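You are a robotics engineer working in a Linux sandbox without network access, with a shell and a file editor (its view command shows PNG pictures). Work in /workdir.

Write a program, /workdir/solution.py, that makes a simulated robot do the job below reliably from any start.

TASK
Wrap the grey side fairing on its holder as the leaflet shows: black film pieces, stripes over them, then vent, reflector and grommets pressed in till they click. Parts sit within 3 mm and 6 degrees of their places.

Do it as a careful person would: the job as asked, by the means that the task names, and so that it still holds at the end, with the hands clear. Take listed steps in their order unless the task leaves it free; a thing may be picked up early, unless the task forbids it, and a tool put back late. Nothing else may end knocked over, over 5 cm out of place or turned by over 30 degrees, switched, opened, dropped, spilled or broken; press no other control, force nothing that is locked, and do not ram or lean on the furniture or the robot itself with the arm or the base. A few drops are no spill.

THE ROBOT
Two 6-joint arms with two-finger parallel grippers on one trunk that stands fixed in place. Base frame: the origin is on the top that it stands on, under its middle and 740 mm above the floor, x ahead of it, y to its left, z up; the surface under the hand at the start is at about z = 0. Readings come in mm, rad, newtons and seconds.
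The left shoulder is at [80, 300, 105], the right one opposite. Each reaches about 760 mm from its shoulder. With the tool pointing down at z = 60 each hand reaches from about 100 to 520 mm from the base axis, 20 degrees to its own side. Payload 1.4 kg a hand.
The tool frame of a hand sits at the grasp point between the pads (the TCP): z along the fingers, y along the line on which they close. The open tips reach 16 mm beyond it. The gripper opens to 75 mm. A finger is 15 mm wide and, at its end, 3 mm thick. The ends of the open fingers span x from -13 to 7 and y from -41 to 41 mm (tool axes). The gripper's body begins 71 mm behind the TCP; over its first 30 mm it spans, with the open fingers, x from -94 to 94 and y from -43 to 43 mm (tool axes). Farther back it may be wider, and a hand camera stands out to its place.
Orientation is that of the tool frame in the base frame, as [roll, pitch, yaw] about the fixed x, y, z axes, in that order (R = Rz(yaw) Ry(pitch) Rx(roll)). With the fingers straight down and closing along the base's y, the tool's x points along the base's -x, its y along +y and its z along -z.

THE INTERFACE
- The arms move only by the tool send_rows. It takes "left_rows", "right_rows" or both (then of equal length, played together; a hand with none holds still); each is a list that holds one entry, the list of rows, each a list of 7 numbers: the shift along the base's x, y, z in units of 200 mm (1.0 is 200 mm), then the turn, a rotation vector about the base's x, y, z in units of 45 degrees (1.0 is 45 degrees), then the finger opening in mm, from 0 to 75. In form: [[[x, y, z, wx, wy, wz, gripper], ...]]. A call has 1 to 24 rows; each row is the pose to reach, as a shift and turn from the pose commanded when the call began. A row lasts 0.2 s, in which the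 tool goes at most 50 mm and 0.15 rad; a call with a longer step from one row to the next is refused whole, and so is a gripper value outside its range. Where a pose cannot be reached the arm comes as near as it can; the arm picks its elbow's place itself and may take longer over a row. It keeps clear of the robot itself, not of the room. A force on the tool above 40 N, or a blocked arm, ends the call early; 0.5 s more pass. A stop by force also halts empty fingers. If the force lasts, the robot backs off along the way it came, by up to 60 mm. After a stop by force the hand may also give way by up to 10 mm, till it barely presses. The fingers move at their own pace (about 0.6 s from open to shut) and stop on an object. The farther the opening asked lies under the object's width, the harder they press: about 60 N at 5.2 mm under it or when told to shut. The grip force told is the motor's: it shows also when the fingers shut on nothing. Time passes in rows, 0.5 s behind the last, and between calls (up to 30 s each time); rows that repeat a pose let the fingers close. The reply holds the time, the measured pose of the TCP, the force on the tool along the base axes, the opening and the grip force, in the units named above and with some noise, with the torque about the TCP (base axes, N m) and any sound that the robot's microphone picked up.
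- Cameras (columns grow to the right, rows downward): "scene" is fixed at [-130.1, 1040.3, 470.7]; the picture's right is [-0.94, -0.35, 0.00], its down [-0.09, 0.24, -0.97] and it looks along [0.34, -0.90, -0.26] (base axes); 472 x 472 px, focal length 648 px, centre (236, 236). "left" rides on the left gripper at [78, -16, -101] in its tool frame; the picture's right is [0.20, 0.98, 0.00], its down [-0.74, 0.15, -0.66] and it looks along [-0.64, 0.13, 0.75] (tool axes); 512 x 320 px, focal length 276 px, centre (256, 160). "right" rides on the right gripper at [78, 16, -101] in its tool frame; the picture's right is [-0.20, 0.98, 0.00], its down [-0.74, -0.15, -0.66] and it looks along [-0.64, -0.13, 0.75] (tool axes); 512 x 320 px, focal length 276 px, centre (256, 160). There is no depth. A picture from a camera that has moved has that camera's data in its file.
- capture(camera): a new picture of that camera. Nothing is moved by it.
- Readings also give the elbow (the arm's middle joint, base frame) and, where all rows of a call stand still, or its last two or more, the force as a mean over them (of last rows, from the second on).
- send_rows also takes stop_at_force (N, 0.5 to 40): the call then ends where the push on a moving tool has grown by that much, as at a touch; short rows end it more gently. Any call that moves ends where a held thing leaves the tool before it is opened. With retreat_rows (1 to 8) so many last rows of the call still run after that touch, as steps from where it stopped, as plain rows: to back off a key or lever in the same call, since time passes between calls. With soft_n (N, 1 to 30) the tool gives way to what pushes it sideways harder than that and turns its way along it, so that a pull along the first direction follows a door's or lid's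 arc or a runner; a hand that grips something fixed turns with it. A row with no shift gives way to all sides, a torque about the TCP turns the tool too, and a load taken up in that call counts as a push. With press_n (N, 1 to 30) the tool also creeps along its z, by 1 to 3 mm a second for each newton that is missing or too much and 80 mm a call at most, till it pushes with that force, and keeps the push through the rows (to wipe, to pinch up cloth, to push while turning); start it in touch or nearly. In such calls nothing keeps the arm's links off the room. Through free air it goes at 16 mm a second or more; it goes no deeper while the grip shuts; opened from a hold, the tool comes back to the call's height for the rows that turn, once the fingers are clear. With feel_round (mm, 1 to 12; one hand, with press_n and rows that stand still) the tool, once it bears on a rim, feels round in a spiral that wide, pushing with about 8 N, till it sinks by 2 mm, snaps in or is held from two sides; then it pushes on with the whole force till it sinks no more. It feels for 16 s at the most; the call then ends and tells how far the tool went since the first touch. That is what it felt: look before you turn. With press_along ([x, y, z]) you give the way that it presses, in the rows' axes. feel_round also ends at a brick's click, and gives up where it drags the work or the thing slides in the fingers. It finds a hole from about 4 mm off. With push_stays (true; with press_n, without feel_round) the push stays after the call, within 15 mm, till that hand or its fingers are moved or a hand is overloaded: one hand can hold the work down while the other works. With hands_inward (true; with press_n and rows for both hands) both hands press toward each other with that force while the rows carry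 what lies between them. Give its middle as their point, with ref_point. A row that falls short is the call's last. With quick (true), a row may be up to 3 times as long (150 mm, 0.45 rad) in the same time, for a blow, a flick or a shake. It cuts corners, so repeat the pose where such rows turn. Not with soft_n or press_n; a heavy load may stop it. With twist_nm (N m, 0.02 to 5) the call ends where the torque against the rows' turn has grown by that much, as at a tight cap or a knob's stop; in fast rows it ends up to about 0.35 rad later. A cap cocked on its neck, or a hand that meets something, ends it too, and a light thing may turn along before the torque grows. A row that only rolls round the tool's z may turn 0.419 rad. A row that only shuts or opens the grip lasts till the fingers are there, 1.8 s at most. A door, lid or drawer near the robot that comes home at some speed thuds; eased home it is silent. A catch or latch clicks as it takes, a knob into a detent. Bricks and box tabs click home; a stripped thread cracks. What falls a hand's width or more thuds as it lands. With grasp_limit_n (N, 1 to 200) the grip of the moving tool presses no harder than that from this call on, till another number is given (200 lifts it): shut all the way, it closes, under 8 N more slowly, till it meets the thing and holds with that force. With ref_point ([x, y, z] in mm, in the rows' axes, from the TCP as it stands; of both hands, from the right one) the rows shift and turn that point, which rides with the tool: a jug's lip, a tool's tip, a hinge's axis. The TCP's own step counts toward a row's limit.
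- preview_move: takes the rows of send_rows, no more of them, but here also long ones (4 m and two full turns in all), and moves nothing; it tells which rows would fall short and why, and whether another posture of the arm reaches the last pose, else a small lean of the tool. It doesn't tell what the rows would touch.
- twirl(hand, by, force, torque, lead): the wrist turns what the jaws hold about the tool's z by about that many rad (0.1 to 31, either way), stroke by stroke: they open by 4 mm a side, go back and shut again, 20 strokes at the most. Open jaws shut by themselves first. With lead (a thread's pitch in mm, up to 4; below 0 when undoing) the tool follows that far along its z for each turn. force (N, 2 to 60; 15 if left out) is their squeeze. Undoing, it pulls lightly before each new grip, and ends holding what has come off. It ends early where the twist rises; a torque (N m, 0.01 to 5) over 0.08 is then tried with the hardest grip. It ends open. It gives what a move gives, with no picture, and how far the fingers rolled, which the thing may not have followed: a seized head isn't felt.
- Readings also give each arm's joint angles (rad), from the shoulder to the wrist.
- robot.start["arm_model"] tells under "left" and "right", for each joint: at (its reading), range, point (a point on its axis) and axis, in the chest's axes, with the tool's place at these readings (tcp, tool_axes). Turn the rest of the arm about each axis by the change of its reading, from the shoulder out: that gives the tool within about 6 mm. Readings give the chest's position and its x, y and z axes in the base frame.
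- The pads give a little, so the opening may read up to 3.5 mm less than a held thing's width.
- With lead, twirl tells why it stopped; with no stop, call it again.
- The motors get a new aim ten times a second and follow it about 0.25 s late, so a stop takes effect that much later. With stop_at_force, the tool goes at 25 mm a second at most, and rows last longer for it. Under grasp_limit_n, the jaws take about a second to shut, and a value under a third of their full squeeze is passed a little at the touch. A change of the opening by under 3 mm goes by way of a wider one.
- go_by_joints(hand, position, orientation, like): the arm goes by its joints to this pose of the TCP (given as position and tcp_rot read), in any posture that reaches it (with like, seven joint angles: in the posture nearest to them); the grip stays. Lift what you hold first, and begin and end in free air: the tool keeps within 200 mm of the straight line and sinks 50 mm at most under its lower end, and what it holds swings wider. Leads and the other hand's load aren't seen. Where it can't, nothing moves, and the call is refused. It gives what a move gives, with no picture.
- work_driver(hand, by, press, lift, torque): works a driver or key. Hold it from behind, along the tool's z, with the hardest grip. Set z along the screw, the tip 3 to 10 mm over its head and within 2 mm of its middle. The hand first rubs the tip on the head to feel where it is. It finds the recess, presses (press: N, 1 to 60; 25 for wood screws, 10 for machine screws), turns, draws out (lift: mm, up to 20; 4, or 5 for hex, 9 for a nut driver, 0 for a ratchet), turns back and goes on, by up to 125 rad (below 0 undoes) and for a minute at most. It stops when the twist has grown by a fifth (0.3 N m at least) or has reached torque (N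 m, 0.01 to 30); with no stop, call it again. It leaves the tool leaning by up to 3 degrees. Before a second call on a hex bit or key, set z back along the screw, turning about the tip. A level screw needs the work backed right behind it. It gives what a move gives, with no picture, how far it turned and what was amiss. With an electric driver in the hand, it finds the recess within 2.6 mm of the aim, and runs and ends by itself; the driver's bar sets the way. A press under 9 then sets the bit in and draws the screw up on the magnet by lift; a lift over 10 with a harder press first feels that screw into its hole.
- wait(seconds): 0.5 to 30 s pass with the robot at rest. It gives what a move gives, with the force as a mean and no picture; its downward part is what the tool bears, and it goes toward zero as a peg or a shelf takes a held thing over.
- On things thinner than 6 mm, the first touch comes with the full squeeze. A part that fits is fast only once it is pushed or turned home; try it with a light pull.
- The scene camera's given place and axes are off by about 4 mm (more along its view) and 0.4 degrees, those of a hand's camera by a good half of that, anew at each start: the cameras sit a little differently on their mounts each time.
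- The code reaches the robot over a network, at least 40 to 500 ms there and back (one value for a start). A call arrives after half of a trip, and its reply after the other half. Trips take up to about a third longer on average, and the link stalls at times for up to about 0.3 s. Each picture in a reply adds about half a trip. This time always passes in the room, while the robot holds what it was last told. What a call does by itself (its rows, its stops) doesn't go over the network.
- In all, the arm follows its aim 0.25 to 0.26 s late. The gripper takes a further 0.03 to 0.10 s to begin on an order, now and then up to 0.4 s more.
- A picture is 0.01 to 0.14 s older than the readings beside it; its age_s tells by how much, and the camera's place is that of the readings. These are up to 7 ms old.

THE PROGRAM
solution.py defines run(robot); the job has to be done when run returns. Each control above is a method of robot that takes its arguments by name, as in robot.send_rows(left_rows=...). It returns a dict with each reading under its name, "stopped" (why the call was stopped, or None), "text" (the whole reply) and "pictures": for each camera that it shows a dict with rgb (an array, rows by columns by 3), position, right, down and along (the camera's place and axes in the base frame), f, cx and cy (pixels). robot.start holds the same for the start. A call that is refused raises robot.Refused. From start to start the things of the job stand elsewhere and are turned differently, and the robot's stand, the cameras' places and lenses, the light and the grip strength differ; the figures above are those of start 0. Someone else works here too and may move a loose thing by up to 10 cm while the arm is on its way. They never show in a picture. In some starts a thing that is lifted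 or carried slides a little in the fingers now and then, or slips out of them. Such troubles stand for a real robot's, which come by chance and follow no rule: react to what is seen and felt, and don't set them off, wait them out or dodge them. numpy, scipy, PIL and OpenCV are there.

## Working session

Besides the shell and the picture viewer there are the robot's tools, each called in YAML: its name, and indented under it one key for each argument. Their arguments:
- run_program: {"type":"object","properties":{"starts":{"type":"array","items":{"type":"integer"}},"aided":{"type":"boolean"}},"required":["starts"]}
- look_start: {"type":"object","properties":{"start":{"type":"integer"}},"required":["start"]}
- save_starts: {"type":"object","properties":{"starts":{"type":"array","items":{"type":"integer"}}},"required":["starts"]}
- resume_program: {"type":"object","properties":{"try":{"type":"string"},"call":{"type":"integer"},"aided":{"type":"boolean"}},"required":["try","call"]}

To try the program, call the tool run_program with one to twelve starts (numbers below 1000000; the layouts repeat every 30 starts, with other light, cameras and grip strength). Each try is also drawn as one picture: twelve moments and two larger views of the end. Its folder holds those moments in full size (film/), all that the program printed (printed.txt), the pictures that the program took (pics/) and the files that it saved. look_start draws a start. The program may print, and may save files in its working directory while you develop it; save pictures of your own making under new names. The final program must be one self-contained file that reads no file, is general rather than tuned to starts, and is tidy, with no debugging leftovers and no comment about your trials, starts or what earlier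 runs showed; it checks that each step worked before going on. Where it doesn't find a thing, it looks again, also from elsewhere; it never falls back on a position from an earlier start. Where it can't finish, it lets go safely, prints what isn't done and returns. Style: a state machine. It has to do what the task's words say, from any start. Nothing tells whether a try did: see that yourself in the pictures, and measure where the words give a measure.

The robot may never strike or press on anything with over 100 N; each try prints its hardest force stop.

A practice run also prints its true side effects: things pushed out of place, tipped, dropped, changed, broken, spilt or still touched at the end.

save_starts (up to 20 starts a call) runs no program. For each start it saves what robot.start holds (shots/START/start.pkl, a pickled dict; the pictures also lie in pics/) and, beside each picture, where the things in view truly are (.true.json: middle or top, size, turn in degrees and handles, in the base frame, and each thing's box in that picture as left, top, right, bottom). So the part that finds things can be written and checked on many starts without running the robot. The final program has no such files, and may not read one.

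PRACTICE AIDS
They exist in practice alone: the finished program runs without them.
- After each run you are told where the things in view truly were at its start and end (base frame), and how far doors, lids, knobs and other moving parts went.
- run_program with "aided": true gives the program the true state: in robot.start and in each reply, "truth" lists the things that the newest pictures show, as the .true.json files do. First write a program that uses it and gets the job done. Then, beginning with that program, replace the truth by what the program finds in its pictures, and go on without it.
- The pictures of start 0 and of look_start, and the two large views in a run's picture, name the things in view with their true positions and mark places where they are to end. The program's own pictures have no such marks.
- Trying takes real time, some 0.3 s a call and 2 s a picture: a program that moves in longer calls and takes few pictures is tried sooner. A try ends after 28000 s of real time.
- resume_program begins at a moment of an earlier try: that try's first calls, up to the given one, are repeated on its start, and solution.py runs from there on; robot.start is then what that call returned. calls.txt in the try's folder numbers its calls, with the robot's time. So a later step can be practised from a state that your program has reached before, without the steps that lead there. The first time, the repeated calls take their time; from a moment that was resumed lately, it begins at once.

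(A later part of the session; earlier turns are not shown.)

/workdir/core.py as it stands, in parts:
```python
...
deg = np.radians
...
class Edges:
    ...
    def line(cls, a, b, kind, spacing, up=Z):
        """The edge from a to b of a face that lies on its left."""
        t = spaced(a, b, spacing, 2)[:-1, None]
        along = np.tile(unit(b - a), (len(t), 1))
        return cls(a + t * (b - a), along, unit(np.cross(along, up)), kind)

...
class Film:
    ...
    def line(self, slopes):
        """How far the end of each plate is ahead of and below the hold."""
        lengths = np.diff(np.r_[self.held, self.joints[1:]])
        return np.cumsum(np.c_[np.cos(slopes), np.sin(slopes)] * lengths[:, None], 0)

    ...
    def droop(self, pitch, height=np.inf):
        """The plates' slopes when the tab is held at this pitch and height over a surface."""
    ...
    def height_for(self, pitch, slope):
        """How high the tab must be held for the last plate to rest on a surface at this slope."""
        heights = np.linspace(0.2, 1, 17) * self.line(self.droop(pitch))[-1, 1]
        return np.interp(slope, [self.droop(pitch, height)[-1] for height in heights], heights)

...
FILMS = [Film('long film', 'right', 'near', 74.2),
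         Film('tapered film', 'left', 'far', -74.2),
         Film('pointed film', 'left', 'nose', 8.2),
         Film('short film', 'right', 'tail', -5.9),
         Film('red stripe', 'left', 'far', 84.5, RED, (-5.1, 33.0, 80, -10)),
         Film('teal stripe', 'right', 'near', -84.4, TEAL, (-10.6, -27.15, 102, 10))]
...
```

```bash
cd /workdir; cat src/e_robot.py
```

```text
# --------------------------------------------------------------------------------- the robot

SHUT, AJAR, WIDE = 0, 8, 75
# Solids that only stand for things that may be there.
VAGUE = ('unknown', 'clutter')
DEAD_BAND = deg(0.2)
STIFFNESS = vec(80, 80, 80, 10, 10, 10)
# How far an arm's errors may go: joint zeros, joint sag per N m, and shift and tilt of base and camera.
ERROR_SPREAD = np.r_[deg([1.5, 2, 3, 3, 3, 4]), deg([0.001, 0.3, 0.4, 1, 1.5, 1]),
                     6, 6, 4, deg([0.6, 0.8, 0.001]), 0.01, 0.01, 0.01, deg([0.25] * 3)]


class Trouble(Exception):
    """A step did not work."""


def camera_pose(picture):
    return frame(vec(*picture['position']), vec(*picture['right']), vec(*picture['along']))


def hovering(tool, normal):
    """From where the fingertips come down on a surface, and where they go afterwards."""
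    return shift(9 * normal) @ tool @ shift(-15 * Z)


def first_that(costs, works, limit=600):
    """Index of the cheapest candidate for which works(indices) is true, or None."""
    order = np.argsort(costs)[:limit]
    order = order[np.isfinite(costs[order])]
    for begin in range(0, len(order), 24):
        batch = order[begin:begin + 24]
        good = works(batch)
        if good.any():
            return batch[good.argmax()]
    return None


def shortest_way(stops, free):
    """Some of the stops, from the first to the second, such that free(a, b) holds for each leg; or None."""
    costs = norm(stops[:, None] - stops) ** 2
    checked = functools.lru_cache(None)(lambda a, b: free(stops[a], stops[b]))
    for _ in range(150):
        following = dijkstra(costs, indices=1, return_predecessors=True)[1]
        if following[0] < 0:
            break
        chain = [0]
        while chain[-1] != 1:
            chain.append(following[chain[-1]])
        blocked = [(a, b) for a, b in zip(chain, chain[1:]) if not checked(a, b)]
        for a, b in blocked:
            costs[a, b] = costs[b, a] = np.inf
        if not blocked:
            way = [0]
            while way[-1] != 1:
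                way.append(next(b for b in chain[::-1] if checked(way[-1], b)))
            return stops[way]
    return None


def gap(centres, radii, others, other_radii):
    """The least distance between two sets of balls, with some allowance."""
    squares = ((centres ** 2).sum(-1)[..., None] + (others ** 2).sum(-1)[..., None, :]
               - 2 * centres @ np.swapaxes(others, -1, -2))
    return (np.sqrt(np.maximum(squares, 0)) - radii[:, None] - other_radii).min((-1, -2)) - 5


class Arm:
    """One arm. Joint angles q are always the motors' readings; tool poses are the true ones."""

    def __init__(self, robot, hand, bench):
        self.robot, self.hand, self.bench = robot, hand, bench
        self.errors = np.zeros(len(ERROR_SPREAD))
        self.other = None
        self.load, self.claim, self.heard = np.zeros((0, 4)), [], ''
        self.take_in(robot.start)
        self.aim, self.grip = self.tcp, self.opening
        picture = robot.start['pictures'][hand]
        self.told_mount = self.mount = TIP_TO_TCP @ inv(self.tcp) @ camera_pose(picture)
        self.focal, self.wood = picture['f'], WOOD * np.median(picture['rgb'])
        self.random = np.random.default_rng(0)

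    def take_in(self, reply):
        self.reply = reply
        self.tcp = shift(reply[self.hand + '_position'])
        self.tcp[:3, :3] = Rotation.from_euler('xyz', reply[self.hand + '_tcp_rot']).as_matrix()
        self.q = joints_for(self.hand, self.tcp @ inv(TIP_TO_TCP))
        self.opening = reply[self.hand + '_opening']
        self.force = vec(*reply[self.hand + '_ft_force'])

    # Where the arm truly is.

    def _bend(self, q, errors):
        return errors[..., :6] + errors[..., 6:12] * gravity_torques(self.hand, q)

    def _base(self, errors):
        foot = shift(shoulder(self.hand) * (1, 1, 0))
        return foot @ nudge(errors[..., 12:18]) @ inv(foot)

    def links(self, q, errors=None):
        errors = self.errors if errors is None else errors
        base = self._base(errors)
        return [base @ link for link in link_poses(self.hand, q + self._bend(q, errors))]

    def camera(self, q, errors=None):
        errors = self.errors if errors is None else errors
        return self.links(q, errors)[-1] @ nudge(errors[..., 18:]) @ self.mount

    @property
    def tool(self):
        return self.links(self.q)[-1]

    def solve(self, tool):
        q = bent = joints_for(self.hand, inv(self._base(self.errors)) @ tool)
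        for _ in range(3):
            q = bent - self._bend(q, self.errors)
        return q

    # What is in the way.

    def balls(self, q, opening, shape=gripper_balls):
        """Centres and radii of balls that cover the arm, the gripper and what it holds."""
        links = self.links(q)
        hand = np.vstack([shape(self.hand, opening), self.load])
        centres = [apply(links[int(link)], centre)[..., None, :]
                   for link, centre in zip(ARM_BALLS[:, 0], ARM_BALLS[:, 1:4])]
        return np.concatenate(centres + [apply(links[-1], hand[:, :3])], -2), np.r_[ARM_BALLS[:, 4], hand[:, 3]]

    def room(self, q, opening=None, touching=(), alone=False):
        """How far the arm stays from everything but the named things, for each row of q."""
        opening = self.grip if opening is None else opening
        centres, radii = self.balls(q, opening)
        room = (self.bench.distance(centres, touching) - radii).min(-1)
        centres, radii = self.balls(q, opening, gripper_bulk)
        hand = centres[:, WRIST_BALL:], radii[WRIST_BALL:]
        room = np.minimum(room, gap(*hand, centres[:, :3], radii[:3]))
        room = np.minimum(room, gap(*hand, shoulder(self.hand) - np.outer((25, 60), Z), vec(69, 69)))
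        if not alone:
            others, sizes = self.other.balls(np.vstack([self.other.q, *self.other.claim]), self.other.opening,
                                             gripper_bulk)
            room = np.minimum(room, gap(centres, radii, others.reshape(-1, 3), np.tile(sizes, len(others))))
        return np.where(joint_room(q) > 0.012, room, -np.inf)

    def choose(self, tools, costs, margin, opening=None, touching=()):
        """The cheapest of these tool poses that is in reach and free, or None."""
        q = self.solve(tools)
        slack = joint_room(q)
        costs = np.where(slack > 0.04, costs + np.maximum(0.2 - slack, 0) * 5, np.inf)
        best = first_that(costs, lambda i: self.room(q[i], opening, touching) > margin)
        return None if best is None else tools[best]

    def strain(self, tools, opening, touching=()):
        """What speaks against each tool pose when the other arm is away; inf if it is not possible."""
        q = self.solve(tools)
        slack, room = joint_room(q), np.full(len(q), -np.inf)
        fine = slack > 0.03
        if fine.any():
            room[fine] = self.room(q[fine], opening, touching, alone=True)
        return np.where(room > 1, 12 * np.maximum(0.15 - slack, 0) + np.maximum(4 - room, 0) / 3, np.inf)

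    def route(self, goal, opening):
        """Joint angles along a free way to the goal."""
        def leg(a, b):
            return a + spaced(a, b, 0.06)[:, None] * (b - a)

        def free(a, b):
            q = leg(a, b)
            from_ends = np.minimum(norm(q - self.q), norm(q - goal))
            return (self.room(q, opening) > np.minimum(least + 40 * from_ends, 12)).all()

        ends = self.room(np.array([self.q, goal]), opening)
        least = min(ends[np.isfinite(ends)], default=0) - 1
        if free(self.q, goal):
            return leg(self.q, goal)
        stops = self.q + self.random.uniform(-0.3, 1.3, (900, 1)).clip(0, 1) * (goal - self.q)
        stops += self.random.normal(0, 1, stops.shape) * self.random.uniform(0.04, 0.55, (len(stops), 1))
        way = shortest_way(np.vstack([self.q, goal, stops[self.room(stops, opening) > 14]]), free)
        if way is None:
            raise Trouble(f'the {self.hand} arm finds no free way')
        return np.vstack([leg(a, b) for a, b in zip(way, way[1:])])

    # Moving.

    def send(self, tcps, grip, gradually=False, **options):
        """Plays TCP poses as the motors count them; tells whether all of them were played."""
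        rows = []
        for a, b in zip([self.aim, *tcps], tcps):
            length = max(norm(place(b) - place(a)) / 48, norm(rotvec(b @ inv(a))) / 0.145)
            rows.extend(between(a, b, spaced([0], [length], 1)))
        grips = np.linspace(self.grip if gradually else grip, grip, len(rows) + 1)[1:].clip(SHUT, WIDE)
        for begin in range(0, len(rows), 24):
            part = np.array(rows[begin:begin + 24])
            steps = np.c_[(place(part) - place(self.aim)) / 200, rotvec(part @ inv(self.aim)) / deg(45),
                          grips[begin:begin + 24]]
            reply = self.robot.send_rows(**{self.hand + '_rows': [steps.tolist()]}, **options)
            self.take_in(reply)
            self.other.take_in(reply)
            self.aim, self.grip = part[-1], steps[-1, 6]
            self.heard += str(reply.get('heard', ''))
            if reply['stopped'] or 'out of reach' in reply['text']:
                self.aim = self.tcp
                return False
        return True

    def play(self, path, grip=None, in_air=True, **options):
        """Goes through these joint angles, a row for each, leading each joint by its dead band."""
        if joint_room(path).min() < 0:
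            raise Trouble(f'a pose is out of reach of the {self.hand} arm')
        lead, previous = self._lead()
        rows = []
        for q in path:
            lead, previous = np.clip(lead + 3 * (q - previous), -DEAD_BAND, DEAD_BAND), q
            rows.append(q + lead)
        tcps = link_poses(self.hand, np.array(rows))[-1] @ TIP_TO_TCP
        done = self.send(tcps, self.grip if grip is None else grip, **options)
        if done and in_air:
            reached = link_poses(self.hand, self.q + lead)[-1] @ TIP_TO_TCP
            self.aim = between(self.aim, reached, 0.5 if norm(place(reached) - place(self.aim)) < 6 else 1.0)
        return done

    def _lead(self):
        """How far the command leads the joints now, and where it means them to be."""
        command = joints_for(self.hand, self.aim @ inv(TIP_TO_TCP))
        lead = np.clip(command - self.q, -DEAD_BAND, DEAD_BAND)
        return lead, command - lead

    def follow(self, path, pace=40, rest=0, **options):
        """Goes through these joint angles at pace mm a row, and rests for some rows."""
        path = np.vstack([self._lead()[1], path])
        tcps = link_poses(self.hand, path)[-1] @ TIP_TO_TCP
        steps = np.maximum(norm(np.diff(place(tcps), axis=0)) / pace,
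                           norm(rotvec(tcps[1:] @ inv(tcps[:-1]))) / min(0.12, pace / 200))
        clock = np.r_[0, np.cumsum(steps + 1e-6)]
        ticks = np.r_[spaced([0], clock[-1:], 1), np.ones(rest)] * clock[-1]
        return self.play(np.stack([np.interp(ticks, clock, angles) for angles in path.T], 1), **options)

    def glide(self, *tools, **options):
        """Goes in straight lines through the tool poses."""
        return self.follow(self.solve(line_through([self.tool, *tools])), **options)

    def travel(self, tool, grip=None, **options):
        """Goes to the tool pose by a free way."""
        widest = max(self.opening, self.grip if grip is None else grip)
        if not self.follow(self.route(self.solve(tool), widest), grip=grip, **options):
            raise Trouble(f'the {self.hand} arm was stopped on its way')

    def settle(self, tool, within, tries=4):
        """Corrects the tool's place until it is that near to the pose."""
        for _ in range(tries):
            if norm(place(self.tool) - place(tool)) < within:
                break
            self.glide(tool, pace=5, rest=2)

    def set_grip(self, grip, **options):
        """Opens or shuts the fingers; a stop halts them, so they are then told again."""
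        for _ in range(3):
            if self.send([self.aim] * 2, grip, **options):
                break

    @contextlib.contextmanager
    def carrying(self, points, radius=0):
        """Counts balls round these points of the tool's frame as a part of the arm."""
        self.load = np.c_[points, np.full(len(points), radius)]
        try:
            yield
        finally:
            self.load = np.zeros((0, 4))

    # Looking.

    def view_of(self, picture):
        rgb = picture['rgb'].astype(np.float32)
        wood = wood_colour(rgb)
        self.wood = self.wood if wood is None else wood
        q = joints_for(self.hand, camera_pose(picture) @ inv(self.told_mount))
        view = View(rgb, self.wood, self.focal, self.camera(q))
        view.q, view.tool, view.opening = q, self.links(q)[-1], self.opening
        view.cover([apply(view.tool, p) for p in finger_pieces(self.opening) + [corners(*GRIPPER_BODY)]], 5)
        other = self.other
        view.cover([apply(other.tool, p) for p in finger_pieces(other.opening)], 5)
        centres, radii = other.balls(other.q, other.opening)
        ball = unit(corners(-np.ones(3), np.ones(3)))
        ball = 1.1 * np.vstack([ball, np.eye(3), -np.eye(3)])
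        view.cover([c + r * ball for c, r in zip(centres, radii) if r > 10], 2)
        return view

    def snap(self):
        return self.view_of(self.robot.capture(camera=self.hand)['pictures'][self.hand])

    def hides(self, points, eyes):
        """Which points this arm hides from each of the eyes."""
        centres, radii = self.balls(self.q, self.opening)
        sight = (eyes[:, None] - points)[:, :, None]
        off = centres - points[:, None]
        along = np.clip((off * sight).sum(-1) / (sight ** 2).sum(-1), 0, 1)
        return (norm(off - along[..., None] * sight) < radii + 4).any(-1)

    def viewpoint(self, points, distance, toward, grip, wrist=(0, 0), stiffness=0.3):
        """A free tool pose from which the camera, looking about toward, sees the points best."""
        target = points.mean(0)
        away, around = (a[7:] for a in grid(deg([0, 10, 20, 32, 45]), deg(np.arange(0, 360, 45))))
        axes = frame(np.zeros(3), vec(0.3, 0.9, 0.1), toward) @ turn(Z, around) @ turn(X, away)
        eyes = target - distance * axes[:, :3, 2]
        hidden = self.bench.hides(points, eyes[:, None], VAGUE) | self.other.hides(points, eyes)
        which, roll, scale, row = grid(np.flatnonzero(hidden.mean(1) < 0.5), deg(np.arange(0, 360, 15)),
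                                       (1, 0.87, 0.75, 1.2), (65, 110))
        ray = frame(np.zeros(3), X, np.c_[0 * row, row - HEIGHT / 2, 0 * row + self.focal])
        eyes = target + scale[:, None] * (eyes[which] - target)
        cameras = shift(eyes) @ axes[which] @ turn(Z, roll) @ inv(ray)
        blank = View(np.zeros((1, 1, 3)), WOOD, self.focal, self.mount)
        blank.cover(finger_pieces(grip) + [corners(*GRIPPER_BODY)], 10)
        tools = cameras @ inv(self.mount)
        missed = (hidden[which] | ~blank.shows(apply(inv(tools), points), 20)).mean(1)
        q = joints_for(self.hand, tools)
        costs = (8 * missed + away[which] / deg(20) + 6 * abs(scale - 1)
                 + stiffness * (2 * abs(q[:, 4] - wrist[0]) + abs(q[:, 5] - wrist[1])))
        return self.choose(tools, np.where(missed < 0.5, costs, np.inf), 12, grip)

    def look_at(self, points, distance, toward, grip=WIDE, **options):
        """Goes to such a viewpoint and takes a picture; None if there is none."""
        tool = self.viewpoint(points, distance, toward, grip, **options)
        if tool is None:
            return None
        self.travel(tool, grip, rest=2)
        return self.snap()

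    # Pressing.

    def fingertips_on(self, points, normal):
        """Free tool poses that set the shut fingertips on these points of a surface, or None."""
        lean, around, roll = grid(deg([0, 15, 30, 45, 58]), *[deg(np.arange(0, 360, 15))] * 2)
        attitude = frame(np.zeros(3), X, -normal) @ turn(Z, around) @ turn(Y, -lean) @ turn(Z, roll)
        tip, shaft = (apply(attitude, corners((x0, -y, z), (x1, y, z))) for z, x0, x1, _, y in FINGER[:2])
        bearing = np.exp(-tip @ normal / 0.5)
        attitude = shift(-np.einsum('nk,nkc->nc', bearing, tip) / bearing.sum(1)[:, None]) @ attitude
        outer = points[np.unique(np.r_[points[:, :2].argmin(0), points[:, :2].argmax(0)])]
        touching = shift(outer + 3 * normal)[:, None] @ attitude
        q = self.solve(np.concatenate([touching, hovering(touching, normal)]))
        slack = joint_room(q).min(0)
        costs = lean / deg(15) + 5 * np.maximum(0.3 - slack, 0) + 0.15 * norm(q[0] - self.q)
        tip_first = (shaft @ normal).min(1) > (tip @ normal).min(1) + 5

        def works(chosen):
            room = self.room(q[:, chosen].reshape(-1, 6), SHUT, ('fairing', 'clutter'))
            return room.reshape(len(q), -1).min(0) > 5

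        best = first_that(np.where((slack > 0.11) & tip_first, costs, np.inf), works, len(costs))
        return None if best is None else shift(points) @ attitude[best]

    def push(self, force, rows=3):
        """Pushes with this force on what the tool touches; with no force, just stops pushing."""
        return self.play(np.tile(self.q + self.give(self.q, force), (rows, 1)), in_air=False)

    def give(self, q, force):
        """How far the command must lie beyond the joint angles for the fingertips to exert the force."""
        links = self.links(q)
        levers = [np.cross(link[..., :3, :3] @ axis, place(links[-1]) - place(link))
                  for link, axis in zip(links, JOINT_AXES)]
        return np.stack(levers, -1).swapaxes(-1, -2) @ force / 1000 / STIFFNESS

    def pecks(self, tools, normal, force):
        """For each tool pose on a surface, the joint angles of rows that press there and lift off again."""
        above, touching = (self.solve(shift(height * normal) @ tools) for height in (7, 1.5))
        pressing = [touching + self.give(touching, -share * force * normal) for share in (0.3, 1, 1)]
        return np.stack([above, touching, *pressing, touching, above], 1)

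    def lag(self):
        """How far the fingertips are held back from where the command would bring them."""
        return place(self.links(self._lead()[1])[-1]) - place(self.tool)


class Bench:
    """What stands on the bench, as far as it is known."""

    def __init__(self):
        self.solids = {'bench': Solid([(0, 0, 1, 0)]), 'pole': Solid.box((-200, -60, 0), (55, 60, 900)),
                       'unknown': Solid([(0, 0, 1, 125)]), 'clutter': Solid([(0, 0, 1, 24)]),
                       'back': Solid([(-0.92, 0, 0.39, -480)])}

    def distance(self, points, but=()):
        return np.min([solid.distance(points) for name, solid in self.solids.items() if name not in but], 0)

    def hides(self, points, eye, but=()):
        return np.any([solid.hides(points, eye) for name, solid in self.solids.items() if name not in but], 0)

    def blank_out(self, view, level):
        """Covers in the view what stands above the level, and the arms' feet."""
        pixels = np.dstack(np.meshgrid(np.arange(2, WIDTH, 4), np.arange(2, HEIGHT, 4)))
        hidden = self.hides(view.on_level(pixels, level), view.eye, VAGUE)
        view.covered |= cv2.dilate(np.kron(hidden, np.ones((4, 4))).astype(np.uint8), np.ones((5, 5)))
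        view.cover([shoulder(hand) + corners((-45, -105, -105), (45, 105, -100)) for hand in SIDE], 3)
        return view

    def set_fairing(self, pose):
        """Enters the fairing and the fixtures round its holder."""
        for name, solid in (('fairing', FAIRING), ('holder', Solid.box((-148, -94, 0), (148, 94, 20))),
                            ('board', Solid.box((-156, 129, 0), (134, 185, 16))),
                            ('back', Solid([(0, -0.87, 0.5, -213)])),
                            ('rack', Solid.box((458, -75, 0), (600, 210, 20))),
                            ('panels', Solid.box((472, -5, 0), (600, 155, 125))),
                            ('rolls', Solid.box((250, 300, 0), (700, 500, 450)))):
            self.solids[name] = solid.at(pose)

    def set_block(self, hand, pose):
        self.solids[hand + ' block'] = Solid.box((-84, -105, 0), (84, 105, 71)).at(pose)


class Calibration:
    """Finds the errors of both arms, and where the fairing is, from all fits to the fairing."""

    def __init__(self, arms):
        self.arms, self.sightings, self.fairing = arms, {arm: [] for arm in arms}, None

    def add(self, arm, view, fit):
        noise = np.diag(np.r_[[0.6] * 3, [deg(0.2)] * 3] ** 2)
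        trust = np.linalg.cholesky(np.linalg.inv(np.linalg.inv(fit.info + 1e-4 * np.eye(6)) + noise)).T
        self.sightings[arm].append((view.q, inv(fit.pose) @ view.camera, trust))
        if self.fairing is None:
            self.fairing = frame(place(fit.pose) * (1, 1, 0), fit.pose[:3, 0], Z)
        for _ in range(3):
            self.improve()

    def improve(self):
        size = len(ERROR_SPREAD)
        spread = np.r_[ERROR_SPREAD, ERROR_SPREAD, 100, 100, 0.5]
        state = np.r_[self.arms[0].errors, self.arms[1].errors, 0, 0, 0] / spread
        normal, pull = np.eye(len(state)), -state
        for k, arm in enumerate(self.arms):
            if not self.sightings[arm]:
                continue
            q, seen, trust = map(np.array, zip(*self.sightings[arm]))
            own = np.r_[k * size + np.arange(size), -3, -2, -1]
            trials = (state[own] + 1e-4 * np.eye(size + 4, size + 3, -1))[:, None] * spread[own]
            fairing = self.fairing @ self._slide(trials[..., size:])
            misses = step_of(seen @ inv(arm.camera(q, trials[..., :size])) @ fairing)
            misses = np.einsum('nij,tnj->tni', trust, misses)
            misses = (misses / np.sqrt(1 + norm(misses[0]) / 8)[:, None]).reshape(len(trials), -1)
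            slopes = (misses[1:] - misses[0]) / 1e-4
            normal[np.ix_(own, own)] += slopes @ slopes.T
            pull[own] -= slopes @ misses[0]
        state = (state + np.linalg.solve(normal, pull)) * spread
        self.arms[0].errors, self.arms[1].errors = state[:size], state[size:-3]
        self.fairing = self.fairing @ self._slide(state[-3:])

    @staticmethod
    def _slide(step):
        return shift(step * (1, 1, 0)) @ turn(Z, step[..., 2])
```

```bash
cd /workdir; diff src_035/h_film.py src/h_film.py | grep '^<' | cut -c3-; cat hook.py; cat x_film.py; cat fs.sh
```

```text
PINCHING, STARTED, PEELED, RAISED, HANGING, SINKING, LANDED, LOW = range(8)
# Heights of the tab as shares of the way from lowest to hanging free: at the last four stations,
# and where the film is measured on its way down.
SHARES = (1, 0.6, 0.25, 0)
LEVELS = (0.7, 0.6, 0.5, 0.42, 0.34, 0.26, 0.18, 0.1, 0)
        self.edge = self.side = self.skew = self.pitches = self.rolls = self.failed_edge = None
        self.offset, self.level, self.repeats, self.landings = np.zeros(3), 0, 0, 0
        film, lowest = self.film, 4 + 10 * np.sin(pitch)
        height = lowest + share * (film.line(film.droop(pitch))[-1, 1] - lowest)
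        return np.r_[(4 + 0.08 * film.free) * max(2 * share - 1, 0), 0, 0, 0, film.droop(pitch, height)]

    def stations(self, edge, pitches):
        """The hold on the film at each station, for each pitch.

        A broad film is peeled aslant, beginning at one edge, or it would lift its block.
        """
        film, hold = self.film, self.film.hold(edge)
        tab = self.cell.blocks[film.hand] @ film.on_liner @ shift(hold)
        slant = edge * deg(20 * film.broad + 10 * film.wide * (self.failed_edge is not None))
        roll = slant * (0.68 if np.allclose(film.hold(1), film.hold(-1), atol=8) else 1.25)
        slope = apply(turn(Z, -slant), PEEL)
        peel = [tab @ shift(way * slope) @ turn(X, roll) for way in (34, film.free + 12)]
        peel.append(tab @ shift((film.free + 12) * slope + 16 * Z))
        lay = [self.target @ shift([film.bent(self.natural(pitch, share), hold) + 16 * Z * (share == 1)
        liking = abs(PITCHES - deg(37)) / deg([10, 100, 100, 100, 60, 40, 20, 20])[:, None]
        liking += vec(2.5, 2, 0.7, 0.2, 0.7, 1.5, 2.5, 1)[:, None] * (ROLLS != 0)
        stations = {edge: self.stations(edge, PITCHES) for edge in (1, -1)[:1 + self.film.wide]}
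        best = (np.inf, None)
        for skew, edge, side in itertools.product(deg(sorted(range(-60, 61, 10), key=abs)), stations, (1, -1)):
            price = (skew / deg(25)) ** 2 + 0.5 * (edge < 0) + 3 * (edge == self.failed_edge)
                continue
            tools = stations[edge] @ pinch_poses(side, skew, PITCHES, ROLLS)
                best = cost + price, (edge, side, skew, PITCHES[chain], ROLLS[chain])
        self.edge, self.side, self.skew, self.pitches, self.rolls = best[1]
        holds = self.stations(self.edge, self.pitches).diagonal().transpose(2, 0, 1)
        hold = self.film.bent(self.expected(share), self.film.hold(self.edge))
        upward = shift(apply(self.cell.blocks[arm.hand], vec(5, 0, 14)) - place(self.cell.blocks[arm.hand]))
        for part in np.split(way, [3, 6, 9, 12]):
            if norm(arm.lag()) > 40:
                self.failed_edge = self.edge
                arm.glide(tools[PINCHING], pace=4, in_air=False)
                arm.set_grip(PINCH_OPENING)
                arm.glide(tools[PINCHING] @ shift(-30 * Z), pace=8)
                raise Trouble(f'the {self.name} does not come off its liner')
        bare = view.without(apply(self.target, film.bent(expected, film.plates())), 6)
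        fit = fit_fairing(bare, self.fairing, cell.done, 2 * NEARLY_KNOWN, (7, 5, 3, 2, 2))
        way = [self.over_facet(1, 16), *map(self.over_facet, (1, 0.96, 0.88, 0.78, LEVELS[0]))]
        self.holder.claim = list(self.holder.solve(np.array([way[0], self.over_facet(0.5), self.over_facet(0)])))
        self.level, self.landings = 0, self.landings + 1
        """One step down, with the hold corrected by what the helper sees. The far end slides
        along while it slopes; once it lies flat its glue clings."""
        film, arm, share = self.film, self.holder, LEVELS[self.level]
        expected, hold = self.expected(share), film.hold(self.edge)
        astray = (film.bent(self.shape, film.tip) - film.bent(expected, film.tip))[:2]
        held_at, wanted = film.bent(self.shape, hold), film.bent(expected, hold)
        fingers = apply(inv(self.target), place(arm.tool))
        slope = self.shape[-1]
        if slope < deg(3) and share < 0.55:
            if norm(astray * (1, 0.75)) > 1.4 + 0.4 * self.landings:
                return self.lift
            self.offset[1] = fingers[1] - held_at[1]
            miss = abs(held_at[1] - wanted[1]) / 1.2 if share == 0 else 0
        else:
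            error = shift(np.r_[self.shape[:2] - expected[:2], 0]) @ turn(Z, self.shape[2])
            self.offset[:2] = (apply(inv(error), fingers) - wanted)[:2]
            self.correct_skew(-self.shape[2] / np.cos(self.attitude(share)[0]))
            miss = max(norm(astray), abs(held_at[1] - wanted[1]) / 1.5) / (1 + 20 * max(slope - deg(12), 0))
        self.offset[2] = np.clip((self.offset[2] + fingers[2] - held_at[2]) / 2, -4, 4)
        if miss > 1 + 0.12 * self.repeats:
            self.repeats += 1
        elif share == 0:
        else:
            self.level, self.repeats = self.level + 1, 0
        arm.glide(self.over_facet(LEVELS[self.level]), pace=5, rest=2, in_air=False)
    def correct_skew(self, angle):
        """Turns the hand about its pads, as far as its joints let it."""
        skew = self.skew
        for part in (0.8, 0.4, 0):
            self.skew = skew + part * angle
            if joint_room(self.holder.solve(np.array([self.over_facet(share) for share in SHARES[1:]]))).min() > 0.01:
    def lift(self):
        """The film clings in a wrong place, so it is lifted off for a better landing."""
        shares = [share for share in LEVELS[:self.level][::-1]] + [0.85, 1]
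        self.holder.glide(*map(self.over_facet, shares), self.over_facet(1, 16), pace=10, rest=3)
        return self.land

        arm.travel(shift(20 * normal) @ tools[0], SHUT)
        arm.glide(tool, shift(22 * self.target[:3, 2]) @ tool, pace=10, rest=1)
        """The helper pins the film's far end down while the holder lets go, or it would go with the finger."""
        film, holder, normal = self.film, self.holder, self.target[:3, 2]
        away = shift(5 * normal) @ holder.tool @ shift(-30 * Z)
        xs = film.length / 2 - np.arange(8, max(0.3 * film.free, 18), 9)
        spots = np.c_[xs, [np.mean(film.span(x)) for x in xs], 0 * xs]
        tools = next((t for n in range(len(xs), 0, -1)
                      if (t := self.fingertips_on(self.helper, spots[:n])) is not None), None)
        holder.set_grip(AJAR)
        holder.glide(away, pace=8)
# ---- dev hook (not in the final program)
import pickle as _pk, sys as _sys, time as _time, traceback as _tb, types as _ty, io as _io
np.set_printoptions(precision=2,suppress=True,linewidth=200)
_REC=[]; _LOG=open('log.txt','w',buffering=1); _N=[0]; _CK={}
def log(*a): print(f'[{_N[0]}]',*a,file=_LOG)
class _Robot:
    def __init__(s,r): s.r=r; s.start=r.start; s.Refused=r.Refused; _REC.append(('start',{},r.start))
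    def __getattr__(s,name):
        def call(**k):
            o=getattr(s.r,name)(**k); _REC.append((name,k,o)); _N[0]+=1
            if name!='capture':
                extra=[l for l in o['text'].split('\n') if l and not l.startswith(('stops so far','t:','left_','right_','chest','left joints','right joints'))]
                if extra and name!='preview_move': log('  !',name,[a for a in k if 'rows' in a],' | '.join(extra)[:300])
            return o
        return call
class _P(_pk.Pickler):
    def persistent_id(s,o):
        if isinstance(o,_Robot): return 'robot'
        if isinstance(o,Film): return ('film',FILMS.index(o))
        if isinstance(o,type) and globals().get(o.__name__) is o and o is not Rotation: return ('class',o.__name__)
        if isinstance(o,Part): return ('part',PARTS.index(o))
def _dump(o): b=_io.BytesIO(); _P(b).dump(o); return b.getvalue()
def _load(b,robot):
    class U(_pk.Unpickler):
        def persistent_load(s,p): return robot if p=='robot' else FILMS[p[1]] if p[0]=='film' else PARTS[p[1]] if p[0]=='part' else globals()[p[1]]
    return U(_io.BytesIO(b)).load()
def dev(main):
    def run(robot):
        t=_time.process_time()
        try: main(_Robot(robot))
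        except Exception: log(_tb.format_exc()); print('DEV CRASH')
        finally: log('cpu',_time.process_time()-t); _pk.dump(_REC,open('rec.pkl','wb')); _pk.dump(_CK,open('ck.pkl','wb'))
    return run
def watch(owner,name,say):
    f=getattr(owner,name) if not isinstance(owner,dict) else owner[name]
    def g(*a,**k):
        r=f(*a,**k); say(r,*a,**k); return r
    g.__name__=name
    if isinstance(owner,dict): owner[name]=g
    else: setattr(owner,name,g)
def _st(T): return step_of(T)*[1,1,1,57.3,57.3,57.3]
_fit0=Fit.__init__
def _fit(s,views,e,pose,spread,reaches):
    _fit0(s,views,e,pose,spread,reaches); log('   fit',_sys._getframe(1).f_code.co_name,f'{s.found}/{s.seen}',_st(inv(pose)@s.pose))
Fit.__init__=_fit
def make_job(robot):
    if not RESUME: return Job(robot)
    ck=_pk.load(open(f'/workdir/runs/{RESUME[0]}/ck.pkl','rb')); _N[0]=RESUME[1]
    return _load(ck[RESUME[1]],robot)
def drive(job,stop=lambda name,piece: False):
    _JOB[:]=[job]
    while job.queue is not None:
        name,piece=job.state.__name__,getattr(job.state.__self__,'name','')
        _CK[_N[0]]=_dump(job)
        if name!='steer': log('STATE',name,piece,'t',job.cell.arms['left'].reply['t'])
        if stop(name,piece): break
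        job.step()
watch(FilmWork,'plan',lambda r,s: log('plan',s.name,'pitch',np.degrees(s.pitches).round(),'roll',np.sign(s.rolls),'skew %.0f'%np.degrees(s.skew),'side',s.side))
def _meas(r,s,v,ex):
    if not r: log('measure FAILED'); return
    f=s.film; h=f.hold; tip=vec(f.length/2,0,0); ta=f.bent(s.shape,tip)-f.bent(ex,tip); tb=f.bent(s.shape,h)-f.bent(ex,h)
    if not ex[4:].any(): log('FINAL',s.name,'x y deg',s.shape[:3]*(1,1,57.3),'corner %.1f'%norm(f.bent(s.shape,f.outline)-f.outline).max()); return
    log('meas S%.2f r%d'%(s.share,s.looks),'tip %5.1f %5.1f'%tuple(ta[:2]),'tab %5.1f %5.1f %5.1f'%tuple(tb),'hd %4.1f'%np.degrees(s.shape[2]),'sl %2.0f'%np.degrees(s.shape[-1]),'off',s.offset.round(1),'skew %.0f'%np.degrees(s.skew),'F' if s.fairing is not s.cell.fairing else '-')
watch(FilmWork,'measure',_meas)
def _blk(s,spread,f=FilmWork.see_block):
    a=s.tools()[PINCHING]; r=f(s,spread); b=s.tools()[PINCHING]; B=s.cell.blocks[s.holder.hand][:3,:3]
    log('see_block',r,'moved',(place(b)-place(a))@B,'tool off',(place(s.holder.tool)-place(b))@B); return r
FilmWork.see_block=_blk
watch(FilmWork,'dab',lambda r,s,a,tools: log('dab',a.hand,len(tools),'off',(place(a.tool)-place(tools[-1]))@(s.cell.fairing@s.lying)[:3,:3],'lean %.0f'%np.degrees(np.arccos(-tools[0][:3,2]@(s.cell.fairing@s.lying)[:3,2])),'force',a.force))
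_LAG=[]
watch(Arm,'lag',lambda r,s: _LAG.append(int(round(norm(r)))) if _sys._getframe(2).f_code.co_name=='peel' else None)
watch(FilmWork,'peel',lambda r,s: (log('lags',_LAG),_LAG.clear()))
def variant():
    import os,re
    log('cwd',os.getcwd()); m=re.search(r'start(\d+)',os.getcwd())
    if m and not RESUME: return int(m.group(1))//30
    for k in range(100):
        try: os.mkdir(f'/workdir/cnt/{k}'); return k
        except FileExistsError: pass
def half_survey(c,hand):
    for arm in c.arms.values():
        up = shift(75 * Z) @ arm.tool; outward = unit(np.cross(Z, place(up) - shoulder(arm.hand)))
        arm.glide(frame(place(up), up[:3, 0], apply(turn(outward, deg(-20)), -Z)))
    arm=c.arms[hand]; c.park(arm.other); c.calibrate(arm); c.find_block(arm); del c.bench.solids['unknown']
watch(Search,'examine',lambda r,s,part,p: log('examine',part.name,p.round(),None if r is None else (place(r).round(1),'tilt %.0f'%np.degrees(np.arccos(min(1,r[2,2]))))))
watch(Search,'scan',lambda r,s,a,b: log('scan unseen',s.unseen.sum(),[(x[1].name[0],*x[0][:2].round().astype(int).tolist(),round(float(x[2]),1)) for x in s.blobs]))
watch(PartWork,'plan',lambda r,s: log('plan',s.name,s.arm.hand,s.hole,'pick z',(s.pose@s.grasp)[:3,2],'x',(s.pose@s.grasp)[:3,0],'place z',(s.goal@s.grasp)[:3,2],'x',(s.goal@s.grasp)[:3,0],place(s.goal).round()))
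watch(PartWork,'in_hand',lambda r,s,v: log('in_hand',r,'tips',place(s.grasp),'z',s.grasp[:3,2],'opening',s.arm.opening))
_JOB=[]
def _pushlog(r,s,f,*a,**k):
    w=_JOB[0].work
    if f.any(): log('push',f[2],'force',s.force,'part-goal',place(inv(w.goal)@s.tool@inv(w.grasp)),'op',s.opening,s.heard)
watch(Arm,'push',_pushlog)
watch(PartWork,'probe',lambda r,s,o: log('probe',o[:2],'->',r,'turn',np.degrees(rotvec(inv(s.goal)@s.arm.tool@inv(s.grasp))),'F',s.arm.force,s.arm.heard))
watch(FilmWork,'rock_loose',lambda r,s,t: log('rock_loose',r,'lag %.1f'%norm(s.holder.lag())))
def _letgo(s,away,f=FilmWork.let_go):
    s.holder.snap(); f(s,away); log('let_go lag',s.holder.lag()@s.target[:3,:3],'helper',s.helper.lag()@s.target[:3,:3]); s.holder.snap()
FilmWork.let_go=_letgo
def _pinch(s,f=FilmWork.pinch):
    r=f(s); s.holder.snap(); return r
_pinch.__name__='pinch'; FilmWork.pinch=_pinch

@dev
def run(robot):
    global SPACING
    job=make_job(robot); v=variant()%3
    SPACING=18
    if not RESUME: job.queue=[job.queue[i] for i in ((0,5,3),(1,4,2),(2,3,0))[v]]
    drive(job)
#!/bin/bash
# fs.sh RUN : film summary
for d in runs/$1_*; do echo "== $d"; grep -E "FINAL|Trouble|Error|Refused|rock_loose|lags|let_go|FAILED|  ! |dab .* 1 off" $d/log.txt | grep -v "raise" | cut -c1-${W:-150}; done
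```

```bash
cd /workdir; ls runs | grep -E "^03[45]|^046"; for d in runs/035_*; do echo == $d; grep -E "meas |FINAL|STATE (land|lift|pin)" $d/log.txt | cut -c1-110 | head -44; break; done; cat > t_h.py <<'E'
from core import *
for f in FILMS:
    for p in (25,37,55):
        p=deg(p)
        print(f.name, round(np.degrees(p)), 'hang %.0f'%f.line(f.droop(p))[-1,1], ['%.0f'%f.height_for(p,deg(s)) for s in (11,6,3,0.5)], 'low %.0f'%(4+10*np.sin(p)), 'hinge %.1f'%f.hinge, np.degrees(f.droop(p,4+10*np.sin(p))).round())
E
python3 t_h.py
```

```text
034_start21
034_start3
034_start30
034_start37
034_start42
034_start48
034_start5
034_start61
034_start67
034_start70
034_start82
034_start9
035_start11
035_start20
035_start3
035_start30
035_start39
035_start40
035_start55
035_start6
035_start61
035_start67
035_start73
035_start82
046_start0
046_start20
046_start30
046_start35
046_start40
046_start55
046_start6
046_start61
046_start67
046_start74
046_start86
046_start9
== runs/035_start11
[53] STATE pinch long film t 110.6
[67] STATE land long film t 135.2
[70] meas L0.70 r0 tip  -2.0  -1.5 tab  -3.1  -1.4  -0.1 hd  1.0 sl 24 off [0. 0. 0.] skew 0 F
[72] meas L0.60 r0 tip   0.4  -0.7 tab  -1.3   0.9  -0.3 hd -0.1 sl 14 off [1.3 1.6 0.6] skew -1 F
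[74] meas L0.50 r0 tip   0.3  -2.5 tab  -0.8   0.0  -0.9 hd -1.0 sl  1 off [0.3 0.9 0.9] skew -1 F
[74] STATE lift long film t 149.9
[75] STATE land long film t 154.7
[77] meas L0.70 r0 tip  -6.5  -2.5 tab   0.1  -1.1   1.1 hd -0.4 sl 15 off [0.3 0.9 0.9] skew -1 F
[79] meas L0.70 r1 tip  -1.5   1.4 tab   3.9  -1.1  -1.6 hd  0.9 sl 10 off [7.2 0.5 1.3] skew -0 F
[81] meas L0.70 r2 tip  -3.9  -0.1 tab   2.2   0.1   2.4 hd -1.6 sl 19 off [7.8 0.6 2. ] skew -1 F
[83] meas L0.60 r0 tip   0.3   0.2 tab   8.1  -3.2   0.4 hd -0.0 sl  3 off [10.6 -1.7  1.1] skew 0 F
[85] meas L0.60 r1 tip  -0.3   0.4 tab   4.0  -1.8   1.9 hd -1.0 sl  9 off [ 9.9 -2.6  1.4] skew 0 F
[87] meas L0.60 r2 tip   0.1   0.3 tab   4.6  -3.3   1.2 hd -0.9 sl  9 off [11.1 -3.7  0.6] skew 1 F
[89] meas L0.60 r3 tip   0.1   0.2 tab   4.1  -4.2   1.3 hd -1.5 sl 10 off [11.2 -6.4 -0.2] skew 2 F
[91] meas L0.60 r4 tip  -0.2   0.1 tab   2.0  -1.2   0.4 hd -1.6 sl 10 off [ 11.  -10.1  -1.2] skew 4 F
[93] meas L0.50 r0 tip   3.7  -1.5 tab   5.9  -1.2  -0.4 hd -2.8 sl  1 off [ 10.3 -13.4  -1.9] skew 5 F
[93] STATE lift long film t 177.0
[94] STATE land long film t 181.9
long film 25 hang 141 ['87', '81', '76', '71'] low 8 hinge 9.7 [25. 10.  1. -0. -0. -0. -0.]
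long film 37 hang 145 ['92', '86', '82', '75'] low 10 hinge 9.7 [37. 11.  0. -0. -0. -0. -0.]
long film 55 hang 149 ['99', '93', '90', '82'] low 12 hinge 9.7 [55. 12. -0. -1. -0. -0. -0.]
tapered film 25 hang 132 ['78', '72', '68', '61'] low 8 hinge 8.4 [25. 11.  2. -0. -0. -0. -0.]
tapered film 37 hang 135 ['83', '78', '73', '68'] low 10 hinge 8.4 [37. 13.  1. -1. -0. -0. -0.]
tapered film 55 hang 139 ['91', '85', '81', '76'] low 12 hinge 8.4 [55. 14.  1. -1. -0. -0. -0.]
pointed film 25 hang 38 ['17', '13', '11', '8'] low 8 hinge 11.2 [25.  8.  1.]
pointed film 37 hang 46 ['20', '16', '14', '11'] low 10 hinge 11.2 [37.  8.  0.]
pointed film 55 hang 55 ['24', '20', '18', '15'] low 12 hinge 11.2 [55.  8. -1.]
short film 25 hang 24 ['12', '10', '8', '6'] low 8 hinge 7.0 [25. 13.  4.]
short film 37 hang 32 ['15', '12', '10', '8'] low 10 hinge 7.0 [37. 17.  3.]
short film 55 hang 41 ['18', '15', '13', '11'] low 12 hinge 7.0 [55. 21.  2.]
red stripe 25 hang 41 ['19', '15', '13', '11'] low 8 hinge 12.7 [25.  6. -0.]
red stripe 37 hang 49 ['23', '19', '17', '15'] low 10 hinge 12.7 [37.  5. -0.]
red stripe 55 hang 59 ['28', '25', '22', '21'] low 12 hinge 12.7 [55.  4. -0.]
teal stripe 25 hang 67 ['29', '24', '21', '18'] low 8 hinge 11.5 [25.  8.  0. -0.]
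teal stripe 37 hang 74 ['34', '29', '27', '23'] low 10 hinge 11.5 [37.  7. -0. -0.]
teal stripe 55 hang 82 ['41', '37', '34', '29'] low 12 hinge 11.5 [55.  7. -0. -0.]
```

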